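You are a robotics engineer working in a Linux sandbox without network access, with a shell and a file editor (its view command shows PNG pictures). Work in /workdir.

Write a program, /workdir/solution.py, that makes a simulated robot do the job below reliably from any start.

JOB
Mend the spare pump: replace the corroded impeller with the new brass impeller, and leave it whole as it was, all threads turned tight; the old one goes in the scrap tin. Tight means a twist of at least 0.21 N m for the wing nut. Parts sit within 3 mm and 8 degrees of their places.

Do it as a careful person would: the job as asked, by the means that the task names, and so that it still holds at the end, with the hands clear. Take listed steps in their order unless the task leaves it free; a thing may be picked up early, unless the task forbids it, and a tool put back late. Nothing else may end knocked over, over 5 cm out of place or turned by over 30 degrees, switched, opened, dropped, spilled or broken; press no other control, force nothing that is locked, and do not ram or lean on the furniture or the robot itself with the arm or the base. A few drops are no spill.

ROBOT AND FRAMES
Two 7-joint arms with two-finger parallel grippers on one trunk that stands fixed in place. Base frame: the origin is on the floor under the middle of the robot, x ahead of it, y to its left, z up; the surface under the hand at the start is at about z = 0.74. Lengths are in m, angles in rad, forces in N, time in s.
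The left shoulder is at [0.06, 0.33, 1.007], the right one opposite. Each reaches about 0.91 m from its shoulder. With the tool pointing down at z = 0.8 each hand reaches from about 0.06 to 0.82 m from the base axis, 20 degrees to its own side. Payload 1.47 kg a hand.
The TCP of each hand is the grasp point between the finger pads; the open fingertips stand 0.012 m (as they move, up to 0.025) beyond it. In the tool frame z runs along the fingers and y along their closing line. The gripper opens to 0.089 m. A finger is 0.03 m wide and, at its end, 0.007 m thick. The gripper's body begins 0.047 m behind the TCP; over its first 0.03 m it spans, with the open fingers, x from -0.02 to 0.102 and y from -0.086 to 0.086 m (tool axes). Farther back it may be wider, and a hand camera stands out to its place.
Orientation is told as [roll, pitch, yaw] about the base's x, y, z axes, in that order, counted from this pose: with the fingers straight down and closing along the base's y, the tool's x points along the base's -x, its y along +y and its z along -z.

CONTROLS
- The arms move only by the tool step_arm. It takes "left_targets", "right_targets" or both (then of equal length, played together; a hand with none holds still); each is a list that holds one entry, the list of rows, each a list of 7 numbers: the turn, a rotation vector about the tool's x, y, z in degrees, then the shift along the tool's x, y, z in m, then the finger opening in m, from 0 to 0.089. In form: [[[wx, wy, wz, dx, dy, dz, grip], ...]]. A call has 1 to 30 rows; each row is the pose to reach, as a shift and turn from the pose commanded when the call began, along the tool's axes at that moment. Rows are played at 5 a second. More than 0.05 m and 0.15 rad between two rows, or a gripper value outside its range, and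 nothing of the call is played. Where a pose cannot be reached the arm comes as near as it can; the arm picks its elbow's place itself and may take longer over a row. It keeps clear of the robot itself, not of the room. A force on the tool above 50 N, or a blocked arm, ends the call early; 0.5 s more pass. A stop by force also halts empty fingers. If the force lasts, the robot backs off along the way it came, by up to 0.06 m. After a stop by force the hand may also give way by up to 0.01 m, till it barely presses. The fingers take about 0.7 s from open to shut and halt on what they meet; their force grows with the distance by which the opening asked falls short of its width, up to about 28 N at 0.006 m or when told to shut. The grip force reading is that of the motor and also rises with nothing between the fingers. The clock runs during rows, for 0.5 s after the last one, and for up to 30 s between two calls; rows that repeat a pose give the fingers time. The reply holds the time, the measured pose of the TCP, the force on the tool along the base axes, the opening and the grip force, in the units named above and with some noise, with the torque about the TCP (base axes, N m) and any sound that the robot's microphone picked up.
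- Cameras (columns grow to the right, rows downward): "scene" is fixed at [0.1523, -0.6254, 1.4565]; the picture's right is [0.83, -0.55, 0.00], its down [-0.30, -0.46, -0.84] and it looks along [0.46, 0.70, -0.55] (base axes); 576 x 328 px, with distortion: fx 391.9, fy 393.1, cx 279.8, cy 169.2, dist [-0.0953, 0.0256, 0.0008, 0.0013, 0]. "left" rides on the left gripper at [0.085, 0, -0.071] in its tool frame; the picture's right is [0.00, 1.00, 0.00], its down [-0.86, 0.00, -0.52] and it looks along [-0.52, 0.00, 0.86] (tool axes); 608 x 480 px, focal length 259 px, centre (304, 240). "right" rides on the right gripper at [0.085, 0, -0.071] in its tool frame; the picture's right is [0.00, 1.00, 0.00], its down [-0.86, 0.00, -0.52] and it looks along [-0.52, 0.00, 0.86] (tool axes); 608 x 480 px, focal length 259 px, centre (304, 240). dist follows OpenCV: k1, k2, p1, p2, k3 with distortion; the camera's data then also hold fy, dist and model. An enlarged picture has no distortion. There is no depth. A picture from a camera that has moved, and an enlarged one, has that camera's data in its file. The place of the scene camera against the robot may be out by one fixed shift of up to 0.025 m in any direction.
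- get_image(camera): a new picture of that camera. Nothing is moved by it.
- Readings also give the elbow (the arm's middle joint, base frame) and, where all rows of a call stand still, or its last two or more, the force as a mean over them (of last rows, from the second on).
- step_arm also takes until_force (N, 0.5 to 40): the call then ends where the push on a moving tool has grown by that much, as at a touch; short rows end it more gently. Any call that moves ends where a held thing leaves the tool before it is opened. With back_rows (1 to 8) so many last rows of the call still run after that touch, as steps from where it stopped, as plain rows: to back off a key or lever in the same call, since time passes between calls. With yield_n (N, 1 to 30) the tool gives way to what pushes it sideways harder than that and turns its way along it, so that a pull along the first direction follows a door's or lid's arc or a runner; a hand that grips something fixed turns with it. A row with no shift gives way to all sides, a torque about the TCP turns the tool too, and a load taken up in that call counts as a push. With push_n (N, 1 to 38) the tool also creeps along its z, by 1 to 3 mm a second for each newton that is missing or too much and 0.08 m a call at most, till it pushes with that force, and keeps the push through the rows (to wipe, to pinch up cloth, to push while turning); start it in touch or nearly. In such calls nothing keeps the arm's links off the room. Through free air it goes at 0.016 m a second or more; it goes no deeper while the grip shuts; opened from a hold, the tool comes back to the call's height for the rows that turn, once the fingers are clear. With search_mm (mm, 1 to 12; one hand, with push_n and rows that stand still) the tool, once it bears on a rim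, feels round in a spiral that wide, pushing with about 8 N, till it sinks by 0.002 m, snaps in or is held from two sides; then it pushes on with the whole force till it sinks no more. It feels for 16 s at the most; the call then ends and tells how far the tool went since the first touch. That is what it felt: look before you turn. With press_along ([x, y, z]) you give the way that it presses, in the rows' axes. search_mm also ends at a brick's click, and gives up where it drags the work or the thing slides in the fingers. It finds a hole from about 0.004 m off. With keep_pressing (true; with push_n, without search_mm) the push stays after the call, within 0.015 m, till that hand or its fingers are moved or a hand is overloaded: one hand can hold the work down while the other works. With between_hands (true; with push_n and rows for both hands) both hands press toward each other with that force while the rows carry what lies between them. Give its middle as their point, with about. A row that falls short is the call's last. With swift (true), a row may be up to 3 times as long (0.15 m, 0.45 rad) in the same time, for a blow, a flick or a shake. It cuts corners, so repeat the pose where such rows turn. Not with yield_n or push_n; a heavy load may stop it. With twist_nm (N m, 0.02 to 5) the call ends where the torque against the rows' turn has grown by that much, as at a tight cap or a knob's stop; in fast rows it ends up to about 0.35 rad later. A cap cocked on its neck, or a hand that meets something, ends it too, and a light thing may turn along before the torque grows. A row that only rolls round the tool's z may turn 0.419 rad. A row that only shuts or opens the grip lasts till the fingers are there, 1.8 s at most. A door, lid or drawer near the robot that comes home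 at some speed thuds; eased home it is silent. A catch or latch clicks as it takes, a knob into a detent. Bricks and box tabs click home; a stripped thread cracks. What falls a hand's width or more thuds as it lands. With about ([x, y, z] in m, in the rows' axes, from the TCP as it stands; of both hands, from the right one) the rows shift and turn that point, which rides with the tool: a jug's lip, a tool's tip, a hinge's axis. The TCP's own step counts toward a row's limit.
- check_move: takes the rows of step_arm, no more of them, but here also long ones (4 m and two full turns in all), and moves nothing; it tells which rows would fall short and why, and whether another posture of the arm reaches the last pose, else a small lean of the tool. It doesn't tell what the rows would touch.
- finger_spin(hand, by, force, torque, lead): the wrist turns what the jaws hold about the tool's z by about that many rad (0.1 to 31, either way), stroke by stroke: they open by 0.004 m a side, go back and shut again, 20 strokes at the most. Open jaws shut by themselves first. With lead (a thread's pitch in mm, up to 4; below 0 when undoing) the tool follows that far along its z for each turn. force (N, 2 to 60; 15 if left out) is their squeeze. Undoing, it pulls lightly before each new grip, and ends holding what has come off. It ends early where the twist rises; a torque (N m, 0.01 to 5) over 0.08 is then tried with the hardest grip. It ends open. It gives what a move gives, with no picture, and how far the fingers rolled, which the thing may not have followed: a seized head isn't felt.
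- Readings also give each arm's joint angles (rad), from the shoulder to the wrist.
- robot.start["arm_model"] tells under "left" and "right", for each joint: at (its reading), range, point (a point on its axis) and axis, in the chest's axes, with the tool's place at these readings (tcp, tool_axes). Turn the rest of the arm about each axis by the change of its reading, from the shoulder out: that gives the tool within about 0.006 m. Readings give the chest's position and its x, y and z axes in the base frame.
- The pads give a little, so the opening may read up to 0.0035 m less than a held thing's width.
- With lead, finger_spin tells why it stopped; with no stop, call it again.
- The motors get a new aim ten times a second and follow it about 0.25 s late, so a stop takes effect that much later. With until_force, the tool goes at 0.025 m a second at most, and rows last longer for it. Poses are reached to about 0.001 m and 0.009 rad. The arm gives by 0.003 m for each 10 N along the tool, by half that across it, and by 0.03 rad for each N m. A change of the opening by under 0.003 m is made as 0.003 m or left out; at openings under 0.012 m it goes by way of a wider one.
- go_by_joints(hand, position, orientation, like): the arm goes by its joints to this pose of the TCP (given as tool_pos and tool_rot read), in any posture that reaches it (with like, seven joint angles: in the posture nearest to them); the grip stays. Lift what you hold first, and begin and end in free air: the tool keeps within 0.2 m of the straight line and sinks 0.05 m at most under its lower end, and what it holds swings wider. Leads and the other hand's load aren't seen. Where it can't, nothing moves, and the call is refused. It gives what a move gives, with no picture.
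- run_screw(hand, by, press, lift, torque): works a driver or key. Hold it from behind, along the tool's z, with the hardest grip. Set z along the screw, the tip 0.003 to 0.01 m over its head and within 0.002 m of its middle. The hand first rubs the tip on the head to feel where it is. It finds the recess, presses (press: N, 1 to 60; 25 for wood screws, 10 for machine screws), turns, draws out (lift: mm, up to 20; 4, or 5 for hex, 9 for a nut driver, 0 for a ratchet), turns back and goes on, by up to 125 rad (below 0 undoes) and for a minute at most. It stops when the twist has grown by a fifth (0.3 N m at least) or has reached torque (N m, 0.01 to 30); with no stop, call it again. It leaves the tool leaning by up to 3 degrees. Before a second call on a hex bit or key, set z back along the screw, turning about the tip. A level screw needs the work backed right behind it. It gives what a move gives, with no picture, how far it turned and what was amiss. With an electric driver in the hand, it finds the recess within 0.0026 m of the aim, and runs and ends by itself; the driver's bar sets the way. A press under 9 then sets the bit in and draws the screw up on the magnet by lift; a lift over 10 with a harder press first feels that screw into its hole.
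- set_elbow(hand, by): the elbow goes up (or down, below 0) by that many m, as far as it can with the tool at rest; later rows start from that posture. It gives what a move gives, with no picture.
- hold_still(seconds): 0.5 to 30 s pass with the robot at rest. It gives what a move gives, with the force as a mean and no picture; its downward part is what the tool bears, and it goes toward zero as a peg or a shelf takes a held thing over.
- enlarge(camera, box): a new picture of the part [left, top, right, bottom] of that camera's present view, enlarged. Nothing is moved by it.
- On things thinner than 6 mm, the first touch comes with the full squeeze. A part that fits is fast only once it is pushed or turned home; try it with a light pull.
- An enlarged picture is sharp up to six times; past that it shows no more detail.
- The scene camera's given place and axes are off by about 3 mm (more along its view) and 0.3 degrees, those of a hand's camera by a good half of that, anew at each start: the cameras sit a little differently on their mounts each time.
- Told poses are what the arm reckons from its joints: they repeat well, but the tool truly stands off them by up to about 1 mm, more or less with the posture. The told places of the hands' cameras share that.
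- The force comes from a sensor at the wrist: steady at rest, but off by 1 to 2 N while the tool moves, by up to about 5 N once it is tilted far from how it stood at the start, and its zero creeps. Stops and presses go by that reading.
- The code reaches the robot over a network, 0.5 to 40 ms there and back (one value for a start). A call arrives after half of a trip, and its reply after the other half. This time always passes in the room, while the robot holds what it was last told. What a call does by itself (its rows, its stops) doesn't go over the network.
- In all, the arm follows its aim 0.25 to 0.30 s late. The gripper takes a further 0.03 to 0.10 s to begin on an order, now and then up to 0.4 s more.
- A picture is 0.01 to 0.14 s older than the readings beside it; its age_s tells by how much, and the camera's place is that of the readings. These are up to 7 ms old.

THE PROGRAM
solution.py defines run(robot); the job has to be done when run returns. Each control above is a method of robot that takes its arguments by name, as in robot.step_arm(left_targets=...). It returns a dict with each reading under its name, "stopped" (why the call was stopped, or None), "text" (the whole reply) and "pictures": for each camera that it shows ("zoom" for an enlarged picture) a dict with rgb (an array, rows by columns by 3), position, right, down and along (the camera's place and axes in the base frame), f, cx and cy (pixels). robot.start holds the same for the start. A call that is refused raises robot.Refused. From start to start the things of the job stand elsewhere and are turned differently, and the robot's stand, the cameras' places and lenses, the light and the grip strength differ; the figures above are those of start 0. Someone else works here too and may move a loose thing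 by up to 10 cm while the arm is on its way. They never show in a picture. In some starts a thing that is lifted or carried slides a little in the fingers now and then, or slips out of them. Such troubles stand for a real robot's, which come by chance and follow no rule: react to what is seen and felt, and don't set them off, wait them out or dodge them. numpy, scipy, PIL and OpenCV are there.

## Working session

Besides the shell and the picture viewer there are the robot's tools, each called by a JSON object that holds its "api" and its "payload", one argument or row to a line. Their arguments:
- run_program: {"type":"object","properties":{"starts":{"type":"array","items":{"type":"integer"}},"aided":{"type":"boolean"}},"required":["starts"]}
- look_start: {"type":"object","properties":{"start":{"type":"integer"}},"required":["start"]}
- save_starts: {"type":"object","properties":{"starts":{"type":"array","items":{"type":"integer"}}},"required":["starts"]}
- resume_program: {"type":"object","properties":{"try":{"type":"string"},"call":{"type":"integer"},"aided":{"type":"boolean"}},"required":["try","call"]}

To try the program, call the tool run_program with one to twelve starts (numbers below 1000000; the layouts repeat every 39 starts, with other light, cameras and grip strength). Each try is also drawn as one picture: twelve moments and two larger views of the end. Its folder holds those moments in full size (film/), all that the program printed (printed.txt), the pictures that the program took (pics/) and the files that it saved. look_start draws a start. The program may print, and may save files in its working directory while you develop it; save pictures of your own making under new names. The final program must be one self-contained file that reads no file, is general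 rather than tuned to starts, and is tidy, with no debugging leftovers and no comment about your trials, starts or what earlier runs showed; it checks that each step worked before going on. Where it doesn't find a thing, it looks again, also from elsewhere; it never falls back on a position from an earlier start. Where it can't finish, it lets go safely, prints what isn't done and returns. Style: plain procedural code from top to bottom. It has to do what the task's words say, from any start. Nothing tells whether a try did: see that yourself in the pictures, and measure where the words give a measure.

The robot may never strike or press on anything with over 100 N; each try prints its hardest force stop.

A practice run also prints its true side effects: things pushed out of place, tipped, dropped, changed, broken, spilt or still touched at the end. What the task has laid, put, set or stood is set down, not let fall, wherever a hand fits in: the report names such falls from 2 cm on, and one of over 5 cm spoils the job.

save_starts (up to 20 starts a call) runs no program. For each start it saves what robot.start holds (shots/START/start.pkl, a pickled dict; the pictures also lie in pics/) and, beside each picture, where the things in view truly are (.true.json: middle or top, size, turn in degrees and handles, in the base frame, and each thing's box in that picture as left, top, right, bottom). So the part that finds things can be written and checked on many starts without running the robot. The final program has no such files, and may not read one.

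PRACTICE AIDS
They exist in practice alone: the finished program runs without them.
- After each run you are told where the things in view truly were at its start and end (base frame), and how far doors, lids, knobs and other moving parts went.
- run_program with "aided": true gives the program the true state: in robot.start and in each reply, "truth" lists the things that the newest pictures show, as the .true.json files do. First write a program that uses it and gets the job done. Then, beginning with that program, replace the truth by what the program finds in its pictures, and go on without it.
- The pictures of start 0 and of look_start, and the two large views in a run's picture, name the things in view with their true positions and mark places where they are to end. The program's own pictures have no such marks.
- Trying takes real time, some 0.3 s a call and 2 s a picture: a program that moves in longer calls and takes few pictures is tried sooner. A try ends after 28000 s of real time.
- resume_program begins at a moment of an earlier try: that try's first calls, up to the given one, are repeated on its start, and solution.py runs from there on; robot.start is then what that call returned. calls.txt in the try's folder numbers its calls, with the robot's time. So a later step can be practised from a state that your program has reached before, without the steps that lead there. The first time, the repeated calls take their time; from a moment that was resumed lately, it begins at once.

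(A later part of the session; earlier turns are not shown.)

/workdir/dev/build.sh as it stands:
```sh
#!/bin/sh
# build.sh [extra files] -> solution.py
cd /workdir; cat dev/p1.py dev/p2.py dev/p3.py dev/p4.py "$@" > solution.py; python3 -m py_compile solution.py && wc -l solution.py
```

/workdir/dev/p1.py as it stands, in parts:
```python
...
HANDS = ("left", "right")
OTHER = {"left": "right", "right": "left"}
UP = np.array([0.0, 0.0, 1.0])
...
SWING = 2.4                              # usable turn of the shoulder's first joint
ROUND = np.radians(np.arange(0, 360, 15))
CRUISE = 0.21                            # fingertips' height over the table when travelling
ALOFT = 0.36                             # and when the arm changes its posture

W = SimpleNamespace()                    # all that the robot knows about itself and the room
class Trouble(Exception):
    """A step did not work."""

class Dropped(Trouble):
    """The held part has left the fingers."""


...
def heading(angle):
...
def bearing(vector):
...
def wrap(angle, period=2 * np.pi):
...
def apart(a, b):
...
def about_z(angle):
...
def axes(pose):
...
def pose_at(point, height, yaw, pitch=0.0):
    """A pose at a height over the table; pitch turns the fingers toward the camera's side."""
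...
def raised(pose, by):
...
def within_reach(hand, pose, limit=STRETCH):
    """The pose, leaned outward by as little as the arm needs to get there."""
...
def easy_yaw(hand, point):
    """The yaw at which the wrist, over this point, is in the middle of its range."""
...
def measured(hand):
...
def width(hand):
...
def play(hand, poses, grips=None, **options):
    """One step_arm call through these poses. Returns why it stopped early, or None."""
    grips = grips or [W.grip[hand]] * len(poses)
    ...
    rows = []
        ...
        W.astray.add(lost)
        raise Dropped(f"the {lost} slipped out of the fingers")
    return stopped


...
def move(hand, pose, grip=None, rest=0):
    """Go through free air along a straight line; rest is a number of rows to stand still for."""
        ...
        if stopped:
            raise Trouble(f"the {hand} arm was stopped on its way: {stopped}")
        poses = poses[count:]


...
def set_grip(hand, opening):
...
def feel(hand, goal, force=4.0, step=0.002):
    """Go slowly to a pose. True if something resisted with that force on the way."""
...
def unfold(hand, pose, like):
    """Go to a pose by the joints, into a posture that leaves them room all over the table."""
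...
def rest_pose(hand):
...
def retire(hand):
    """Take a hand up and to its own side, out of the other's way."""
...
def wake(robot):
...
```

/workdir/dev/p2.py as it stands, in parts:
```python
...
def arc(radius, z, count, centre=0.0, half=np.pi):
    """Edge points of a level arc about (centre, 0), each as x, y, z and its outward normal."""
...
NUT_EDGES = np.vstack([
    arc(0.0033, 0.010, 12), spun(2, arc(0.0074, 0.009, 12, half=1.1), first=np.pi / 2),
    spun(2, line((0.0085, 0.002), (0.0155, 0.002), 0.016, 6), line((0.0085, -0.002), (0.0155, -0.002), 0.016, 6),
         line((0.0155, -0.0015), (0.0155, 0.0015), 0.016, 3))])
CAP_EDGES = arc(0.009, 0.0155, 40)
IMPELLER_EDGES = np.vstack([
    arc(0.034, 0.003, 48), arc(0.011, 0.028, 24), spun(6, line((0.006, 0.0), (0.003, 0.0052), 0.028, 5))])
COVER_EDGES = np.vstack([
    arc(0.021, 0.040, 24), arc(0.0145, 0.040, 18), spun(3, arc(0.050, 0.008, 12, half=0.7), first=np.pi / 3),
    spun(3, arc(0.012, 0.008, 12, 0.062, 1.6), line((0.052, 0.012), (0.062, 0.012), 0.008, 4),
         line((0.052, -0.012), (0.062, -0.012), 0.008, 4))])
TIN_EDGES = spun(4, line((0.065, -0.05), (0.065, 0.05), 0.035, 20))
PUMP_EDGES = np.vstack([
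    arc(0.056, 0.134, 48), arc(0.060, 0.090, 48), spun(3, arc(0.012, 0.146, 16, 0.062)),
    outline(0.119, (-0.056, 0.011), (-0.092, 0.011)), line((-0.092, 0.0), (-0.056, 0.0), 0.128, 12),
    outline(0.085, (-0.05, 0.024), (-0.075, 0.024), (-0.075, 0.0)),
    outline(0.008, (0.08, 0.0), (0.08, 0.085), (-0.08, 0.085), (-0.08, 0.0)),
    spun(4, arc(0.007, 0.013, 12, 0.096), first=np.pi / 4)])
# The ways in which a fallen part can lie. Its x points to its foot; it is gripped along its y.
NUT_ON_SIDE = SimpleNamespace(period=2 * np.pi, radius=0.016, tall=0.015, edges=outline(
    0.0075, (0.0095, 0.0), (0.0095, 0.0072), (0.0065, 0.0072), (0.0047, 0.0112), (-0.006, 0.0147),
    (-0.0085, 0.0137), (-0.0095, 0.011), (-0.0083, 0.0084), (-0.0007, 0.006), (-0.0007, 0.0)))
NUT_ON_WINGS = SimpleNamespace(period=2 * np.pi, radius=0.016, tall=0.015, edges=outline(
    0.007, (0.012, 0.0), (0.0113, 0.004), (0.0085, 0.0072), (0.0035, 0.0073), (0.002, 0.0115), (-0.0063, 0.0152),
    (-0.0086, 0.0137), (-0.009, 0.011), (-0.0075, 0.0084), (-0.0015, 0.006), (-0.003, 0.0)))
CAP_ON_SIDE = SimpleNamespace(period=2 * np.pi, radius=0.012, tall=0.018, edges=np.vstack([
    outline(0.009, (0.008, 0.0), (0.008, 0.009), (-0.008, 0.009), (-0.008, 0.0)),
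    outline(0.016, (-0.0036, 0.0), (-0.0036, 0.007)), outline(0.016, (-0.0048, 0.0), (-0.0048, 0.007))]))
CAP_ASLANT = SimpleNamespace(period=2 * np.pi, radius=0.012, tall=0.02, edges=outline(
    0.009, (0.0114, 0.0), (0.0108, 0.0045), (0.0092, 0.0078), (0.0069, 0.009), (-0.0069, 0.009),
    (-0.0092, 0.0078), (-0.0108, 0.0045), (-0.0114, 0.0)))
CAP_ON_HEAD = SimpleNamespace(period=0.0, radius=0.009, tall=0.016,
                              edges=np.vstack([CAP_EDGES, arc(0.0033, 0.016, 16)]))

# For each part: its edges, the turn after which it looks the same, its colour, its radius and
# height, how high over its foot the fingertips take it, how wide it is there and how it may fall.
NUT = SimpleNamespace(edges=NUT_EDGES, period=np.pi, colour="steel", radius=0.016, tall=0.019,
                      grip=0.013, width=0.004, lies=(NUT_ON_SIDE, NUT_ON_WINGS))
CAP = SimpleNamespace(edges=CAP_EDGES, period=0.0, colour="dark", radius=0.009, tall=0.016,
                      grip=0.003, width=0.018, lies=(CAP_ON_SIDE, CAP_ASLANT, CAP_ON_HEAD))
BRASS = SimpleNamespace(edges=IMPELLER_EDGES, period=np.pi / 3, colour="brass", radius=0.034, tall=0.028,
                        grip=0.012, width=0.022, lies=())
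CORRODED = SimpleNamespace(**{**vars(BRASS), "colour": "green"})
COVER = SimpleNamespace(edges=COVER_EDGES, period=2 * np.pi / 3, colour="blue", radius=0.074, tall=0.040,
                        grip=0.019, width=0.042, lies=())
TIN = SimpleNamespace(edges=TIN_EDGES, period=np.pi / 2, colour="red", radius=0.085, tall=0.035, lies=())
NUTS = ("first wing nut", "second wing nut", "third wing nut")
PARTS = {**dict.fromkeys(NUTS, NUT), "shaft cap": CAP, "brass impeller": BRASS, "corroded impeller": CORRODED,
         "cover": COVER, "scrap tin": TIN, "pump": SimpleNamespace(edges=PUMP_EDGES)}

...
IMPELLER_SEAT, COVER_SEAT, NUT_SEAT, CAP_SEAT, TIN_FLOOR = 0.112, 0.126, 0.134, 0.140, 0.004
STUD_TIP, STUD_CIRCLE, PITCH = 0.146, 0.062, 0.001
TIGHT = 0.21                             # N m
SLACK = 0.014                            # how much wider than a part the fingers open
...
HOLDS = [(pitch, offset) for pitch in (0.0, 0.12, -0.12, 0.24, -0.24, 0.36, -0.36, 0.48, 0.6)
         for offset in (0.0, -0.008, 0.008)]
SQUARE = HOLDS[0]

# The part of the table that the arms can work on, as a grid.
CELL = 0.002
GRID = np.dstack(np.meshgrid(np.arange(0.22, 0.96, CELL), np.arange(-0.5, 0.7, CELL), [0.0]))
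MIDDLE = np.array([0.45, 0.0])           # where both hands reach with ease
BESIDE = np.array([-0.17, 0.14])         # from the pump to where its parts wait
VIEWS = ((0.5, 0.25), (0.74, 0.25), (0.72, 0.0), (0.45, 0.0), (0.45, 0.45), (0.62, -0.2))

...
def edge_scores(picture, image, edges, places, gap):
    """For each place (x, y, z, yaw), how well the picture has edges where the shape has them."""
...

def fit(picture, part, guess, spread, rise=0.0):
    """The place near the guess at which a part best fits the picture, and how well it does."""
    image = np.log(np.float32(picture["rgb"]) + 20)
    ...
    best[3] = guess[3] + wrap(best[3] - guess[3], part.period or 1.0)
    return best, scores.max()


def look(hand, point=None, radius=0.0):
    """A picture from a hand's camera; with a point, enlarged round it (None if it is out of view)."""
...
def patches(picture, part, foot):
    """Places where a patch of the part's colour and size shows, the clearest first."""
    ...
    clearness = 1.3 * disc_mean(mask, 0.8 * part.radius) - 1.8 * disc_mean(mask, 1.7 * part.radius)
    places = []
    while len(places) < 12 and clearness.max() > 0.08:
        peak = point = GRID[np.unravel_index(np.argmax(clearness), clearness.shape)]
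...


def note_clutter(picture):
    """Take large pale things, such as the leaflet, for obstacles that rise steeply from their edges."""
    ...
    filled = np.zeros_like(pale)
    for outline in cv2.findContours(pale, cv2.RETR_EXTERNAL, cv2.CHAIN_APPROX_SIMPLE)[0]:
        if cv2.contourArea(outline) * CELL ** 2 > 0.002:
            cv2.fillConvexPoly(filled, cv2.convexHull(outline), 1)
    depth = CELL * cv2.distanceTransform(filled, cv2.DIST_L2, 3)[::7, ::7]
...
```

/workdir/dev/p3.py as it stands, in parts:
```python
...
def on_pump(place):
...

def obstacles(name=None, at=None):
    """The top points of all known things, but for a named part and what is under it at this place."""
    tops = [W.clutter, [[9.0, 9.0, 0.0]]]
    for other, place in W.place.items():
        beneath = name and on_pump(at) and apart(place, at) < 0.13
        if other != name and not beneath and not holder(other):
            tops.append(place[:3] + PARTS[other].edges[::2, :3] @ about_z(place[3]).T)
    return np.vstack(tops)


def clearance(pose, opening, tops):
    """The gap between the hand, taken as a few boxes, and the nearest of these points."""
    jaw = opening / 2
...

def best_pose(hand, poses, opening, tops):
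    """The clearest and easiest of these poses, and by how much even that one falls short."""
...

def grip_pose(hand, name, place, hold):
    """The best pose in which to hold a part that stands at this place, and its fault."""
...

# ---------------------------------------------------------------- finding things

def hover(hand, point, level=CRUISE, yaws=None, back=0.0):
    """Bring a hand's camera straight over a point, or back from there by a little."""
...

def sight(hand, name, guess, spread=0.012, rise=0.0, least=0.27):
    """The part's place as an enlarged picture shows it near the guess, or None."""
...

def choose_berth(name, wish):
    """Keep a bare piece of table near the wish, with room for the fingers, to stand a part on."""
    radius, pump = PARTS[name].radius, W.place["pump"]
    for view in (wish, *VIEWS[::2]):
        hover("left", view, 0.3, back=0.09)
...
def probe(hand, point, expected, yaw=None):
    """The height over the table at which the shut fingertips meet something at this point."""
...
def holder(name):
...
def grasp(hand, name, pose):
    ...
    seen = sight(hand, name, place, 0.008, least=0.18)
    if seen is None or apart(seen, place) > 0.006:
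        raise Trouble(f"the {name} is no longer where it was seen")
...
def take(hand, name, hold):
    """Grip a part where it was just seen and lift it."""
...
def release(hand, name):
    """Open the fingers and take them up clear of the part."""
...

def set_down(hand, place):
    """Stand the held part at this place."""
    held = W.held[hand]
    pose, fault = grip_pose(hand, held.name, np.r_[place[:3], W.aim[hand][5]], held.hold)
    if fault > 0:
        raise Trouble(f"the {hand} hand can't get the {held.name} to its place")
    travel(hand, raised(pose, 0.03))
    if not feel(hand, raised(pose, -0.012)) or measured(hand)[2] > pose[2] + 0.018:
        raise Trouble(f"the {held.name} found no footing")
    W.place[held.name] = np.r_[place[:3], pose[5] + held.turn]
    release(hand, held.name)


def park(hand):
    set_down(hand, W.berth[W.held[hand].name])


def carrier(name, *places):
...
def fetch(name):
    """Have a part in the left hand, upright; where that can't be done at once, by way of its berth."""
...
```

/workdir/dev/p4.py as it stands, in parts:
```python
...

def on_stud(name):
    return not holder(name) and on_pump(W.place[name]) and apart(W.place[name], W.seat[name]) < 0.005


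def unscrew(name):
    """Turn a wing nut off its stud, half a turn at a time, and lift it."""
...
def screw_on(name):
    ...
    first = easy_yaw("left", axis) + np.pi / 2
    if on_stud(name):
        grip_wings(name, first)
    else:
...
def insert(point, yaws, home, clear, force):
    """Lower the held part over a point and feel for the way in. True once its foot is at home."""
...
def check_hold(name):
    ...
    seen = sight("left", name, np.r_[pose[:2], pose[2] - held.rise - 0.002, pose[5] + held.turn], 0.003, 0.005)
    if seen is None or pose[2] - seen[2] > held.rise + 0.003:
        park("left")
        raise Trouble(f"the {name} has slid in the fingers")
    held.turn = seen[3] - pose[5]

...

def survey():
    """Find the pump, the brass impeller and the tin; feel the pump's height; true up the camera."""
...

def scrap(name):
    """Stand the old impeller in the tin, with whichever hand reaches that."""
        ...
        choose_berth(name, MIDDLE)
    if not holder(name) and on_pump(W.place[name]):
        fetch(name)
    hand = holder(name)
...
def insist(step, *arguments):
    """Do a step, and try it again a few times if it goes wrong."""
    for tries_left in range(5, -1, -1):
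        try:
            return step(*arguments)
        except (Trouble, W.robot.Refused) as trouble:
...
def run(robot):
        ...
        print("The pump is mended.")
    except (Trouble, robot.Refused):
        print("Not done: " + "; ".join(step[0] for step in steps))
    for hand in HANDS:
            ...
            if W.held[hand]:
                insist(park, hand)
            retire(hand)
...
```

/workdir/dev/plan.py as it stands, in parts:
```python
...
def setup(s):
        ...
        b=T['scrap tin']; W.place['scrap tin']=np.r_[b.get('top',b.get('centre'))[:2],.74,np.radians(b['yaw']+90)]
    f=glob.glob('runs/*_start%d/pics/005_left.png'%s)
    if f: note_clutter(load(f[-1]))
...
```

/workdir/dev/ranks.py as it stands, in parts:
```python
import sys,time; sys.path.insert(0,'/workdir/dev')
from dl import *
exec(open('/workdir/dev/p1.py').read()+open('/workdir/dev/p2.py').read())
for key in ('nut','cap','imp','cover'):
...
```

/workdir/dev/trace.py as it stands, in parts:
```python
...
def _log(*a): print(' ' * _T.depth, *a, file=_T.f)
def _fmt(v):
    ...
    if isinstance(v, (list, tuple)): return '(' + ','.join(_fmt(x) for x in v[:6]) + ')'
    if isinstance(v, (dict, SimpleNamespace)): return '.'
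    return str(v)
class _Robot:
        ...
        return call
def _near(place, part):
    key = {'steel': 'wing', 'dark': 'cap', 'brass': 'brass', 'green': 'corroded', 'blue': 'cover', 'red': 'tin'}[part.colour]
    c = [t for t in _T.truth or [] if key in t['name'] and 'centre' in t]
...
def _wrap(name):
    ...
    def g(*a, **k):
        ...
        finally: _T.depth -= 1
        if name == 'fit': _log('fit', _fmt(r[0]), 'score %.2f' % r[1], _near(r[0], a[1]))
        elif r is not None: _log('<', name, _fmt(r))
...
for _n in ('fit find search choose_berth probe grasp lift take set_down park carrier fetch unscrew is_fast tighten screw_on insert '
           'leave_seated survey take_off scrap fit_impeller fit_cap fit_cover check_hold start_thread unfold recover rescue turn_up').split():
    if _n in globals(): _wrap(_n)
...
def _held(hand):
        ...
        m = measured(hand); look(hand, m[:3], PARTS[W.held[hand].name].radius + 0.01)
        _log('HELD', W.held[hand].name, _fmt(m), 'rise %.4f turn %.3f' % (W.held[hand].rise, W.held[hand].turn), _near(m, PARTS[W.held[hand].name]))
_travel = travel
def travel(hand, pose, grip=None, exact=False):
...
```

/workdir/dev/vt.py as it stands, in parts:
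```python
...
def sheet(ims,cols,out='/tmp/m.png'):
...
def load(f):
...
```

```bash
cd /workdir; cp dev/p1.py /tmp/p1.bak; cp dev/p2.py /tmp/p2.bak; cp dev/p3.py /tmp/p3.bak; cp dev/p4.py /tmp/p4.bak
python3 - <<'EOF'
import re
def sub(path, old, new, count=1):
    s=open(path).read(); assert s.count(old)>=1, (path, old[:60]); assert count!=1 or s.count(old)==1, (path, old[:60], s.count(old))
    open(path,'w').write(s.replace(old,new))
p1,p2,p3,p4=['dev/p%d.py'%k for k in (1,2,3,4)]
sub(p1,'''class Dropped(Trouble):
    """The held part has left the fingers."""
''','''class Lost(Exception):
    """A part is nowhere to be seen."""
''')
sub(p1,'raise Dropped(','raise Trouble(')
# ---- p2
sub(p2,'''# For each part: its edges, the turn after which it looks the same, its colour, its radius and
# height, how high over its foot the fingertips take it, how wide it is there and how it may fall.
NUT = SimpleNamespace(edges=NUT_EDGES, period=np.pi, colour="steel", radius=0.016, tall=0.019,
                      grip=0.013, width=0.004, lies=(NUT_ON_SIDE, NUT_ON_WINGS))
CAP = SimpleNamespace(edges=CAP_EDGES, period=0.0, colour="dark", radius=0.009, tall=0.016,
                      grip=0.003, width=0.018, lies=(CAP_ON_SIDE, CAP_ASLANT, CAP_ON_HEAD))
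BRASS = SimpleNamespace(edges=IMPELLER_EDGES, period=np.pi / 3, colour="brass", radius=0.034, tall=0.028,
                        grip=0.012, width=0.022, lies=())
CORRODED = SimpleNamespace(**{**vars(BRASS), "colour": "green"})
COVER = SimpleNamespace(edges=COVER_EDGES, period=2 * np.pi / 3, colour="blue", radius=0.074, tall=0.040,
                        grip=0.019, width=0.042, lies=())
TIN = SimpleNamespace(edges=TIN_EDGES, period=np.pi / 2, colour="red", radius=0.085, tall=0.035, lies=())
''','''# For each part: its edges, the turn after which it looks the same, its colour, its radius and
# height, how high over its foot the fingertips take it, how wide it is there, how wide it may be
# once it has fallen, and how it may then lie.
NUT = SimpleNamespace(edges=NUT_EDGES, period=np.pi, colour="steel", radius=0.016, tall=0.019,
                      grip=0.013, width=0.004, span=0.034, lies=(NUT_ON_SIDE, NUT_ON_WINGS))
CAP = SimpleNamespace(edges=CAP_EDGES, period=0.0, colour="dark", radius=0.009, tall=0.016,
                      grip=0.003, width=0.018, span=0.022, lies=(CAP_ON_SIDE, CAP_ASLANT, CAP_ON_HEAD))
BRASS = SimpleNamespace(edges=IMPELLER_EDGES, period=np.pi / 3, colour="brass", radius=0.034, tall=0.028,
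                        grip=0.012, width=0.022, span=0.03, lies=())
CORRODED = SimpleNamespace(**{**vars(BRASS), "colour": "green"})
COVER = SimpleNamespace(edges=COVER_EDGES, period=2 * np.pi / 3, colour="blue", radius=0.074, tall=0.040,
                        grip=0.019, width=0.042, span=0.05, lies=())
TIN = SimpleNamespace(edges=TIN_EDGES, period=np.pi / 2, colour="red", radius=0.085, tall=0.035, lies=())
PUMP = SimpleNamespace(edges=PUMP_EDGES, period=2 * np.pi, radius=0.12)
''')
sub(p2,'"pump": SimpleNamespace(edges=PUMP_EDGES)}','"pump": PUMP}')
sub(p2,'period=2 * np.pi, radius=0.016, tall=0.015, edges','period=2 * np.pi, radius=0.016, edges',2)
sub(p2,'radius=0.012, tall=0.018, edges','radius=0.012, edges')
sub(p2,'radius=0.012, tall=0.02, edges','radius=0.012, edges')
sub(p2,'''CAP_ON_HEAD = SimpleNamespace(period=0.0, radius=0.009, tall=0.016,
                              edges=np.vstack([CAP_EDGES, arc(0.0033, 0.016, 16)]))''','''CAP_ON_HEAD = SimpleNamespace(period=0.0, radius=0.009, edges=np.vstack([CAP_EDGES, arc(0.0033, 0.016, 16)]))''')
sub(p2,'''SQUARE = HOLDS[0]
''','''SQUARE, BY_THE_HEAD = HOLDS[:2]
TIPPED = (1.05, BY_THE_HEAD[1])          # a part that lay on its side now leans on its foot
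''')
sub(p2,'np.arange(-0.5, 0.7, CELL)','np.arange(-0.54, 0.8, CELL)')
sub(p2,'VIEWS = ((0.5, 0.25), (0.74, 0.25), (0.72, 0.0), (0.45, 0.0), (0.45, 0.45), (0.62, -0.2))','VIEWS = [(x, y) for x in (0.36, 0.58, 0.8) for y in (-0.35, -0.1, 0.15, 0.4, 0.63)]')
sub(p2,'''def fit(picture, part, guess, spread, rise=0.0):
    """The place near the guess at which a part best fits the picture, and how well it does."""''','''def fit(picture, part, guess, spread, rise=0.0):
    """The place near the guess at which a part's shape best fits the picture, and how well it does."""''')
sub(p2,'    return best, scores.max()\n','    return SimpleNamespace(place=best, score=scores.max(), shape=part)\n')
sub(p2,'''    places = []
    while len(places) < 12 and clearness.max() > 0.08:''','''    clearness[np.linalg.norm(GRID[..., :2] - picture["position"][:2], axis=-1) > 0.17 + 14 * part.radius] = 0
    places = []
    while len(places) < 30 and clearness.max() > 0.08:''')
sub(p2,'''    for outline in cv2.findContours(pale, cv2.RETR_EXTERNAL, cv2.CHAIN_APPROX_SIMPLE)[0]:
        if cv2.contourArea(outline) * CELL ** 2 > 0.002:
            cv2.fillConvexPoly(filled, cv2.convexHull(outline), 1)''','''    for contour in cv2.findContours(pale, cv2.RETR_EXTERNAL, cv2.CHAIN_APPROX_SIMPLE)[0]:
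        if cv2.contourArea(contour) * CELL ** 2 > 0.002:
            cv2.fillConvexPoly(filled, cv2.convexHull(contour), 1)''')
EOF
cat > /tmp/t.py <<'EOF'
import sys,time; sys.path.insert(0,'/workdir/dev')
from dl import *
exec(open('/workdir/dev/p1.py').read()+open('/workdir/dev/p2.py').read())
import json,re,os
W.table=.74
for d in sorted(glob.glob('/workdir/runs/02[12]_*')):
    f=d+'/pics/'+sorted(x for x in os.listdir(d+'/pics') if x.endswith('left.png'))[1] if 0 else d+'/pics/005_left.png'
    if not os.path.exists(f): print(d,'none'); continue
    p=load(f)
    g=patches(p,COVER,COVER_SEAT)[0]; c=fit(p,COVER,g,.02).place
    out=[]
    for k in range(3):
        t0=time.time(); r=fit(p,PUMP,np.r_[c[:2],.74,c[3]+k*2*np.pi/3],.003); out.append('%.0f %.2f'%(np.degrees(wrap(r.place[3]-np.pi)),r.score))
    image=cv2.GaussianBlur(np.log(np.float32(p['rgb'])+20),(0,0),.8)
    s=edge_scores(p,image,PUMP_EDGES,np.array([[*c[:2],.74,np.pi+k*2*np.pi/3] for k in range(3)]),.003)
    print(d[-12:],out,s.round(2),'%.1f'%(time.time()-t0))
EOF
python3 /tmp/t.py; python3 dev/ranks.py
```

```text
/021_start10 ['-179 0.27', '-180 0.27', '-180 0.27'] [ 0.25 -0.    0.02] 1.5
/021_start11 ['0 0.24', '0 0.24', '0 0.24'] [0.21 0.01 0.01] 1.5
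/021_start15 ['0 0.30', '0 0.30', '0 0.30'] [0.28 0.01 0.04] 1.6
/021_start16 ['0 0.28', '0 0.28', '0 0.28'] [ 0.26  0.01 -0.02] 1.7
s/021_start2 ['0 0.27', '0 0.27', '0 0.27'] [ 0.22 -0.01  0.03] 1.6
/021_start23 ['-0 0.29', '-0 0.29', '-0 0.29'] [0.24 0.03 0.03] 1.7
/021_start31 ['-0 0.30', '0 0.30', '-0 0.30'] [ 0.28  0.   -0.01] 1.5
/021_start37 ['-180 0.26', '-180 0.26', '-180 0.26'] [ 0.21  0.   -0.  ] 1.7
s/021_start4 ['0 0.31', '-0 0.31', '-0 0.31'] [ 0.29 -0.01  0.01] 1.7
s/021_start6 ['0 0.29', '0 0.29', '0 0.29'] [ 0.26  0.   -0.02] 1.6
s/021_start8 ['-180 0.28', '-180 0.28', '-180 0.28'] [ 0.23 -0.01  0.02] 1.7
s/021_start9 ['-180 0.29', '180 0.29', '-180 0.29'] [0.25 0.03 0.04] 1.6
s/022_start0 ['-0 0.30', '-0 0.30', '-0 0.30'] [ 0.29 -0.02 -0.  ] 1.7
s/022_start1 ['0 0.30', '0 0.30', '0 0.30'] [ 0.29 -0.02  0.01] 1.7
/022_start11 ['1 0.23', '1 0.23', '0 0.23'] [0.2  0.01 0.  ] 1.5
/022_start12 ['-180 0.28', '-180 0.28', '-180 0.28'] [ 0.22 -0.01 -0.  ] 1.5
/022_start14 ['180 0.29', '180 0.29', '180 0.30'] [0.26 0.03 0.03] 1.6
/022_start18 ['0 0.28', '0 0.28', '0 0.28'] [0.26 0.03 0.  ] 1.6
s/022_start2 ['0 0.27', '0 0.27', '0 0.27'] [ 0.22 -0.01  0.03] 1.6
s/022_start3 ['0 0.28', '0 0.28', '1 0.28'] [0.25 0.02 0.03] 1.5
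s/022_start4 ['-0 0.31', '-0 0.31', '-0 0.31'] [ 0.31 -0.02  0.01] 1.5
s/022_start7 ['-0 0.27', '-0 0.27', '-0 0.27'] [ 0.24 -0.    0.02] 1.6
s/022_start8 ['-180 0.28', '-180 0.28', '-180 0.28'] [ 0.23 -0.01  0.02] 1.5
s/022_start9 ['-180 0.29', '-180 0.29', '-180 0.29'] [0.25 0.03 0.04] 1.6
nut 0 2 2 3 0 0 0 4 2 0 5 1 2 2 0 4 1 2 0 1 0 0 0 3 0 0 1 0 0 0 0 3 0 1 1 2 0 1 0 0 1 0 0 1 1 1 2 2 1 3 1 0 1 1 7 7 X4:4(t90,17) 0 0 3 1 1 1 1 1 0 1 1 3 0 1 0 0 8 12 1 1 4 0 0 1
cap 2 3 0 0 0 4 0 7 3 0 0 0 0 0 0 0 0 0 0 4 0 0 X8:8(t0,30) 0 0 0 0 0
imp 0 0 0 0 0 0 0 0 0 0 0 0 0 0 0 0 0 0 0 0 0
cover 0 0 0 0 0 0 0 0 0 0 0 0
```

```bash
cd /workdir; python3 - <<'EOF'
import sys; sys.path.insert(0,'/workdir/dev')
from dl import *
sheet([cv2.imread('runs/%s/pics/005_left.png'%d)[...,::-1] for d in ('021_start10','021_start9','021_start11','022_start14')],2)
EOF
```

```text
(no output)
```

View /tmp/m.png

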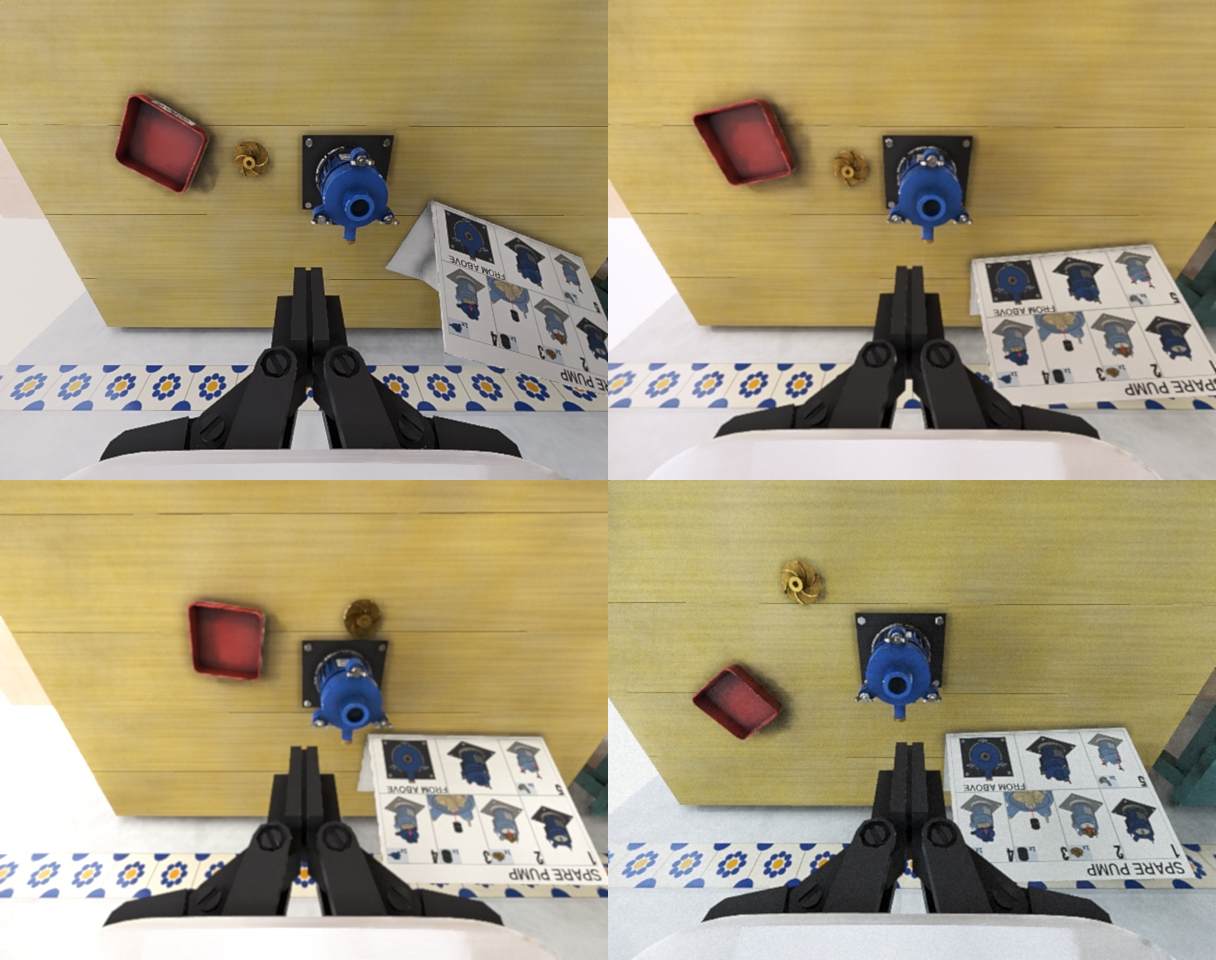

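```bash
cd /workdir; python3 - <<'EOF'
def sub(path, old, new, count=1):
    s=open(path).read(); assert s.count(old)==count, (path, old[:60], s.count(old))
    open(path,'w').write(s.replace(old,new))
def cut(path, a, b, new):
    s=open(path).read(); i=s.index(a); j=s.index(b,i) if b else len(s)
    open(path,'w').write(s[:i]+new+s[j:])
p1,p2,p3,p4=['dev/p%d.py'%k for k in (1,2,3,4)]
sub(p2,'PUMP = SimpleNamespace(edges=PUMP_EDGES, period=2 * np.pi, radius=0.12)','PUMP = SimpleNamespace(edges=PUMP_EDGES, period=0.0, radius=0.12)')
cut(p3,'def obstacles','def clearance','''def obstacles(name=None, at=None):
    """The top points of all known things, but for a named part and what it covers at this place."""
    tops = np.vstack([W.clutter, [[9.0, 9.0, 0.0]],
                      *[place[:3] + PARTS[other].edges[::2, :3] @ about_z(place[3]).T
                        for other, place in W.place.items() if other != name and not holder(other)]])
    if name is None:
        return tops
    beside = np.linalg.norm(tops[:, :2] - at[:2], axis=1) > PARTS[name].radius
    return tops[beside | (tops[:, 2] > at[2] + PARTS[name].tall)]


''')
cut(p3,'def grip_pose','# ---------------------------------------------------------------- finding','''def holding_poses(point, level, hold, yaws):
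    pitch, offset = hold
    return [pose_at(point[:3] + offset * heading(yaw), level + 0.015 * abs(np.sin(pitch)), yaw, pitch) for yaw in yaws]


def grip_pose(hand, name, place, hold, yaws=None):
    """The best pose in which to hold a part that stands at this place, and its fault."""
    part = PARTS[name]
    if yaws is None:
        lined_up = part is NUT or (part.edges is IMPELLER_EDGES and hold == SQUARE)
        yaws = place[3] + np.arange(0.0, 6.0, part.period) if lined_up else W.aim[hand][5] + ROUND
    poses = holding_poses(place, place[2] - W.table + part.grip, hold, yaws)
    return best_pose(hand, poses, part.width + SLACK, obstacles(name, place))


''')
cut(p3,'def sight','def choose_berth','''def sight(hand, name, guess, spread=0.012, rise=0.0, least=0.27, fallen=False):
    """The part's best fit near the guess in an enlarged picture, upright or also fallen; or None."""
    part = PARTS[name]
    picture = look(hand, guess[:3] + part.tall / 2 * UP, part.radius + spread)
    if picture is None:
        return None
    fits = [fit(picture, shape, guess, spread, rise) for shape in (part, *(part.lies if fallen else ()))]
    seen = max(fits, key=lambda seen: seen.score * np.sqrt(len(seen.shape.edges)))
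    return seen if seen.score > least else None


def spot(hand, name, picture, foot, rise=0.0, least=0.27):
    """What looks like the part in this picture, with its foot at about this height; the best first."""
    part, pump = PARTS[name], W.place.get("pump")
    taken = [place for other, place in W.place.items()
             if other not in (name, "pump", "scrap tin") and not holder(other)
             and (PARTS[other] is part or not on_pump(place))]
    guesses = [guess for guess in patches(picture, part, foot)
               if all(apart(guess, place) > 0.011 for place in (*taken, *W.clutter))
               and (pump is None or (apart(guess, pump) < 0.09 if on_pump(guess) else apart(guess, pump) > 0.06))]
    yaw = W.place[name][3] if name in W.place else 0.0
    sightings = [sight(hand, name, np.r_[guess[:3], yaw], 0.008 + 0.3 * part.radius, rise, least, fallen=True)
                 for guess in guesses[:6]]
    return sorted(filter(None, sightings), key=lambda seen: -seen.score)


def nearer_hand(point):
    return "left" if point[1] > -0.12 else "right"


def search(name, levels=((0.0, 0.0), (PUMP_TOP, 0.014))):
    """Look for a part all over the table, nearest its last place first; make sure from straight above."""
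    last = W.place.get(name, MIDDLE)
    for view in 2 * [last, *sorted(VIEWS, key=lambda view: apart(view, last))]:
        hand = nearer_hand(view)
        hover(hand, view, 0.3, back=0.08)
        picture = look(hand)
        sightings = [(seen, rise) for foot, rise in levels for seen in spot(hand, name, picture, foot, rise, 0.2)]
        for seen, rise in sorted(sightings, key=lambda entry: -entry[0].score):
            hand = nearer_hand(seen.place)
            hover(hand, seen.place, back=0.35 * PARTS[name].radius)
            seen = sight(hand, name, seen.place, 0.012, rise, 0.25, fallen=True)
            if seen:
                return seen
    raise Lost(f"the {name} is nowhere to be seen")


def find(hand, name):
    """Measure a standing part's place from straight above; look round for it if it has gone."""
    part, last = PARTS[name], W.place[name]
    hover(hand, last, back=0.35 * part.radius)
    seen = sight(hand, name, last, fallen=not on_pump(last)) or search(name)
    W.place[name] = seen.place
    if seen.shape is not part or abs(seen.place[2] - last[2]) > 0.005:
        W.astray.add(name)
        raise Trouble(f"the {name} does not stand as it should")
    return seen.place


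''')
sub(p2,'STUD_TIP, STUD_CIRCLE, PITCH = 0.146, 0.062, 0.001','PUMP_TOP, STUD_TIP, STUD_CIRCLE, PITCH = 0.13, 0.146, 0.062, 0.001')
sub(p3,'''def choose_berth(name, wish):
    """Keep a bare piece of table near the wish, with room for the fingers, to stand a part on."""
    radius, pump = PARTS[name].radius, W.place["pump"]
    for view in (wish, *VIEWS[::2]):''','''def choose_berth(name, wish, room=0.0):
    """Keep a bare piece of table near the wish, with room for the fingers, to stand a part on."""
    radius, pump = max(PARTS[name].radius, room), W.place["pump"]
    for view in (wish, *VIEWS[1:4]):''')
sub(p3,'apart(seen, place) > 0.006','apart(seen.place, place) > 0.006')
cut(p3,'def set_down','def park','''def set_down(hand, place):
    """Stand the held part at this place."""
    held = W.held[hand]
    yaws = W.aim[hand][5] + ROUND
    if held.hold == TIPPED:
        yaws = bearing(W.shoulder[hand] - place[:3]) + np.linspace(-0.75, 0.75, 7)
    pose, fault = grip_pose(hand, held.name, place, held.hold, yaws)
    if fault > 0:
        raise Trouble(f"the {hand} hand can't get the {held.name} to its place")
    travel(hand, raised(pose, 0.03))
    if not feel(hand, raised(pose, -0.02)) or measured(hand)[2] > pose[2] + 0.018:
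        raise Trouble(f"the {held.name} found no footing")
    W.place[held.name] = np.r_[place[:3], pose[5] + held.turn]
    release(hand, held.name)


''')
open(p3,'a').write('''

# ---------------------------------------------------------------- fallen parts

def rescue_plan(name, shape):
    """The hand and the pose with which to get at a fallen part, and the hold to put it down in."""
    part, place, seat = PARTS[name], W.place[name], W.seat[name]
    floor = 0.0
    if on_pump(place):
        floor = seat[2] - W.table if part is NUT or apart(place, seat) < 0.012 else IMPELLER_SEAT
    level, tops = floor + (0.002 if part.lies else part.grip), obstacles(name, place)
    lined_up = place[3] + np.arange(0.0, 6.2, shape.period or ROUND[1])
    ways = [(lined_up, BY_THE_HEAD, TIPPED)] if shape is not part else []
    ways += [(yaws, hold, hold) for yaws in (lined_up, ROUND) for hold in HOLDS]
    plans = [(*best_pose(hand, holding_poses(place, level, hold, yaws), part.span + SLACK, tops), hand, final)
             for yaws, hold, final in ways for hand in HANDS]
    pose, _, hand, final = min(plans, key=lambda plan: round(plan[1], 3))
    return hand, pose, final


def rescue(name, shape):
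    """Pick up a fallen part by feel, coming in along the fingers with a wide opening."""
    hand, pose, final = rescue_plan(name, shape)
    opening, outward = PARTS[name].span + SLACK, np.r_[-axes(pose)[:, 2], 0.0, 0.0, 0.0]
    start = within_reach(hand, pose + outward * (W.table + CRUISE - pose[2]) / outward[2])
    retire(OTHER[hand])
    travel(hand, start, grip=opening, exact=True)
    if feel(hand, pose + 0.03 * outward) or feel(hand, pose):
        move(hand, W.aim[hand] + 0.003 * outward)
    set_grip(hand, 0.0)
    if width(hand) > 0.002:
        W.held[hand] = SimpleNamespace(name=name, hold=final, turn=W.place[name][3] - pose[5])
        if not feel(hand, W.aim[hand] + 0.035 * outward, 20.0, 0.003):
            W.blocked.clear()
            return move(hand, start)
    W.held[hand] = None
    W.blocked.append(pose)
    set_grip(hand, opening)
    move(hand, start)


def stands_free(name):
    """Whether an upright part is clear of all else, and easy for the left hand to take."""
    place = W.place[name]
    return grip_pose("left", name, place, SQUARE)[1] == 0 and all(
        apart(place, there) > PARTS[name].radius + PARTS[other].radius
        for other, there in W.place.items() if other != name)


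def back_on_stud(name):
    """Whether an upright part is a wing nut that sits squarely on its own stud."""
    place, seat = W.place[name], W.seat[name]
    if name not in NUTS or apart(place, seat) > 0.0025:
        return False
    easy = easy_yaw("left", seat)
    foot = probe("left", seat, NUT_SEAT + NUT.tall + 0.004, easy + wrap(place[3] - easy, np.pi)) - NUT.tall
    place[2] = W.table + max(foot, NUT_SEAT)
    return -0.002 < foot - NUT_SEAT < 0.008


def recover(name):
    """Get a part that has fallen back on its foot, where the job can go on with it."""
    for _ in range(8):
        if holder(name):
            park(holder(name))
        seen = search(name)
        W.place[name] = seen.place
        if seen.shape is PARTS[name] and (back_on_stud(name) if on_pump(seen.place) else stands_free(name)):
            W.astray.remove(name)
            return
        choose_berth(name, MIDDLE, 0.06)
        rescue(name, seen.shape)
    raise Trouble(f"the {name} does not stand up again")
''')
sub(p4,'''    if seen is None or pose[2] - seen[2] > held.rise + 0.003:''','''    if seen is None or pose[2] - seen.place[2] > held.rise + 0.003:''')
sub(p4,'held.turn = seen[3] - pose[5]','held.turn = seen.place[3] - pose[5]')
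cut(p4,'def survey','def scrap','''def place_pump():
    """See the cover from opposite sides and feel its top; that also trues up the left camera."""
    cover, tools, sightings = W.place["cover"], [], []
    easy = easy_yaw("left", cover)
    for yaw in (easy - np.pi / 2, easy + np.pi / 2):
        hover("left", cover, yaws=[yaw], back=0.026)
        tools.append(axes(measured("left")))
        sightings.append(sight("left", "cover", cover, 0.015, 0.009))
    if None in sightings:
        raise Trouble("the pump can't be made out")
    places = np.array([seen.place for seen in sightings])
    middle = places.mean(axis=0)
    top = probe("left", middle[:3] + 0.008 * heading(W.aim["left"][5]), COVER_SEAT + COVER.tall)
    if top < 0:
        raise Trouble("the pump isn't where it was seen")
    W.table += top - COVER_SEAT - COVER.tall
    sums = np.vstack([np.c_[-tool, np.eye(3)[:, :2]] for tool in tools])
    solved = np.linalg.lstsq(sums, np.ravel(places[:, :3] - (W.table + COVER_SEAT) * UP), rcond=None)[0]
    W.camera_shift["left"] += solved[:3]
    return np.array([solved[3], solved[4], W.table, middle[3]])


def survey():
    """Find the pump, the brass impeller and the tin, and work out where the pump's parts sit."""
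    unfold("right", rest_pose("right"), [-0.2, -0.6, 0.0, 2.2, 0.0, 1.5, 0.0])
    unfold("left", pose_at((0.56, 0.12), 0.42, 0.0), [0.4, 0.4, 0.0, 0.9, 0.0, 1.9, -2.7])
    set_grip("left", 0.0)
    picture = look("left")
    note_clutter(picture)
    wanted = {"cover": COVER_SEAT, "brass impeller": 0.0, "scrap tin": 0.0}
    sightings = {name: spot("left", name, picture, foot) for name, foot in wanted.items()}
    for name, foot in wanted.items():
        W.place[name] = (sightings[name][0] if sightings[name] else search(name, [(foot, 0.0)])).place
    pump = place_pump()
    pump[3] += max(THIRDS, key=lambda turn: fit(picture, PUMP, pump + [0.0, 0.0, 0.0, turn], 0.003).score)
    W.place["pump"] = pump
    W.place["brass impeller"][2] = W.place["scrap tin"][2] = W.table
    for name, seat in (("cover", COVER_SEAT), ("shaft cap", CAP_SEAT), ("corroded impeller", IMPELLER_SEAT)):
        W.seat[name] = pump + [0.0, 0.0, seat, 0.0]
    for name, turn in zip(NUTS, THIRDS):
        W.seat[name] = pump + [*STUD_CIRCLE * heading(pump[3] + turn)[:2], NUT_SEAT, 0.0]
    W.place.update({name: seat.copy() for name, seat in W.seat.items()})
    W.seat["brass impeller"] = W.seat["corroded impeller"]
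    choose_berth("cover", pump[:2] + BESIDE)


def take_off(name):
    """Take a part off the pump and stand it on the table."""
    if not holder(name) and on_pump(W.place[name]):
        choose_berth(name, W.place["pump"][:2] + BESIDE)
        if name in NUTS:
            unscrew(name)
        fetch(name)
    if holder(name):
        park(holder(name))


''')
sub(p1,'ROUND = np.radians(np.arange(0, 360, 15))\n','ROUND = np.radians(np.arange(0, 360, 15))\nTHIRDS = ROUND[::8]\n')
sub(p4,'''def on_stud(name):
    return not holder(name) and on_pump(W.place[name]) and apart(W.place[name], W.seat[name]) < 0.005


''','')
sub(p4,'    if on_stud(name):\n','    if not holder(name) and on_pump(W.place[name]):\n')
sub(p4,'''    for tries_left in range(5, -1, -1):
        try:
            return step(*arguments)''','''    for tries_left in range(9, -1, -1):
        try:
            for name in sorted(W.astray):
                recover(name)
            return step(*arguments)''')
sub(p4,'''    except (Trouble, robot.Refused):
        print("Not done: " + "; ".join(step[0] for step in steps))''','''    except (Lost, Trouble, robot.Refused) as trouble:
        print(f"Not done, as {trouble}: " + "; ".join(step[0] for step in steps))''')
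sub(p4,'                insist(park, hand)','                park(hand)')
t='dev/trace.py'
sub(t,'''def _near(place, part):
    key = {'steel': 'wing', 'dark': 'cap', 'brass': 'brass', 'green': 'corroded', 'blue': 'cover', 'red': 'tin'}[part.colour]''','''def _shape(s): return next(k for k, v in globals().items() if v is s)
def _near(place, part):
    key = {'NUT': 'wing', 'CAP': 'cap', 'BRA': 'brass', 'COR': 'corroded', 'COV': 'cover', 'TIN': 'tin', 'PUM': 'zzz'}[_shape(part)[:3]]''')
sub(t,'''_log('fit', _fmt(r[0]), 'score %.2f' % r[1], _near(r[0], a[1]))''','''_log('fit', _shape(a[1]), _fmt(r.place), 'score %.2f' % r.score, _near(r.place, a[1]))''')
sub(t,'''    if isinstance(v, (dict, SimpleNamespace)): return '.'
''','''    if isinstance(v, SimpleNamespace) and hasattr(v, 'score'): return _shape(v.shape) + _fmt(v.place) + '%.2f' % v.score
    if isinstance(v, (dict, SimpleNamespace)): return '.'
''')
sub(t,'recover rescue turn_up','recover rescue rescue_plan stands_free back_on_stud')
sub(t,"'rise %.4f turn %.3f' % (W.held[hand].rise, W.held[hand].turn)","'turn %.3f' % W.held[hand].turn")
EOF
dev/build.sh dev/trace.py; sed -n '/^def search/,/^def find/p' dev/p3.py
```

```text
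1255 solution.py
def search(name, levels=((0.0, 0.0), (PUMP_TOP, 0.014))):
    """Look for a part all over the table, nearest its last place first; make sure from straight above."""
    last = W.place.get(name, MIDDLE)
    for view in 2 * [last, *sorted(VIEWS, key=lambda view: apart(view, last))]:
        hand = nearer_hand(view)
        hover(hand, view, 0.3, back=0.08)
        picture = look(hand)
        sightings = [(seen, rise) for foot, rise in levels for seen in spot(hand, name, picture, foot, rise, 0.2)]
        for seen, rise in sorted(sightings, key=lambda entry: -entry[0].score):
            hand = nearer_hand(seen.place)
            hover(hand, seen.place, back=0.35 * PARTS[name].radius)
            seen = sight(hand, name, seen.place, 0.012, rise, 0.25, fallen=True)
            if seen:
                return seen
    raise Lost(f"the {name} is nowhere to be seen")


def find(hand, name):
```

```bash
cd /workdir; cat > dev/x3.py <<'EOF'


# ======== dev: deliberate drops during the job
_X = SimpleNamespace(rng=None, done=set(), step=None)
_move = move
def move(hand, pose, grip=None, rest=0):
    held = W.held[hand]
    if _X.rng is None: _X.rng = np.random.default_rng(int(1e6 * W.robot.start['left_tool_pos'][0]) + SEED)
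    if held and not W.astray and (_X.step, held.name) not in _X.done and np.linalg.norm(pose[:3] - W.aim[hand][:3]) > 0.01:
        p = W.aim[hand] + (pose - W.aim[hand]) * _X.rng.random()
        heavy = PARTS[held.name].radius > 0.02
        near = apart(p, W.place['pump']) < 0.07
        if _X.rng.random() < CHANCE * (1.5 if near else 0.7) and (not heavy or near or p[2] < W.table + 0.12):
            _X.done.add((_X.step, held.name))
            _move(hand, p, grip)
            W.held[hand] = None
            set_grip(hand, min(0.089, width(hand) + 0.008)); W.robot.hold_still(seconds=1.0)
            W.held[hand] = held
            _log('DROP', held.name, _fmt(p - np.r_[W.place['pump'][:3], 0, 0, 0]))
            print('DROP', held.name[:9], end=': ')
            set_grip(hand, 0.0)
    return _move(hand, pose, grip, rest)
_insist = insist
def insist(step, *a):
    _X.step = step.__name__
    return _insist(step, *a)
SEED, CHANCE = 0, 0.2
EOF
dev/build.sh dev/trace.py dev/x3.py; python3 dev/plan.py 2>&1 | tail -30
```

```text
1282 solution.py
1 True right (0.0, -0.008) [ 0.72 -0.03] yaw 0 room 0.045
5 False right (0.0, 0.0) [ 0.72 -0.09] yaw -11 room 0.070
7 True right (0.12, 0.0) [ 0.76 -0.06] yaw -150 room 0.053
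11 True left (0.0, -0.008) [0.57 0.23] yaw -0 room 0.002
23 True left (0.24, 0.008) [0.75 0.16] yaw 75 room 0.003
26 False right (0.0, 0.0) [ 0.71 -0.05] yaw 2 room 0.028
31 True right (0.0, 0.0) [ 0.71 -0.08] yaw -8 room 0.038
36 False right (0.0, 0.0) [ 0.69 -0.03] yaw -116 room 0.055
37 True left (0.0, -0.008) [0.76 0.24] yaw 135 room 0.003
```

```bash
cd /workdir; cat > dev/x4.py <<'EOF'
SEED, CHANCE = 0, 0.5
def _run(robot):
    wake(robot); insist(survey)
    for name in NUTS[1:]: insist(take_off, name); print()
EOF
dev/build.sh dev/trace.py dev/x3.py dev/x4.py
```

```text
1286 solution.py
```

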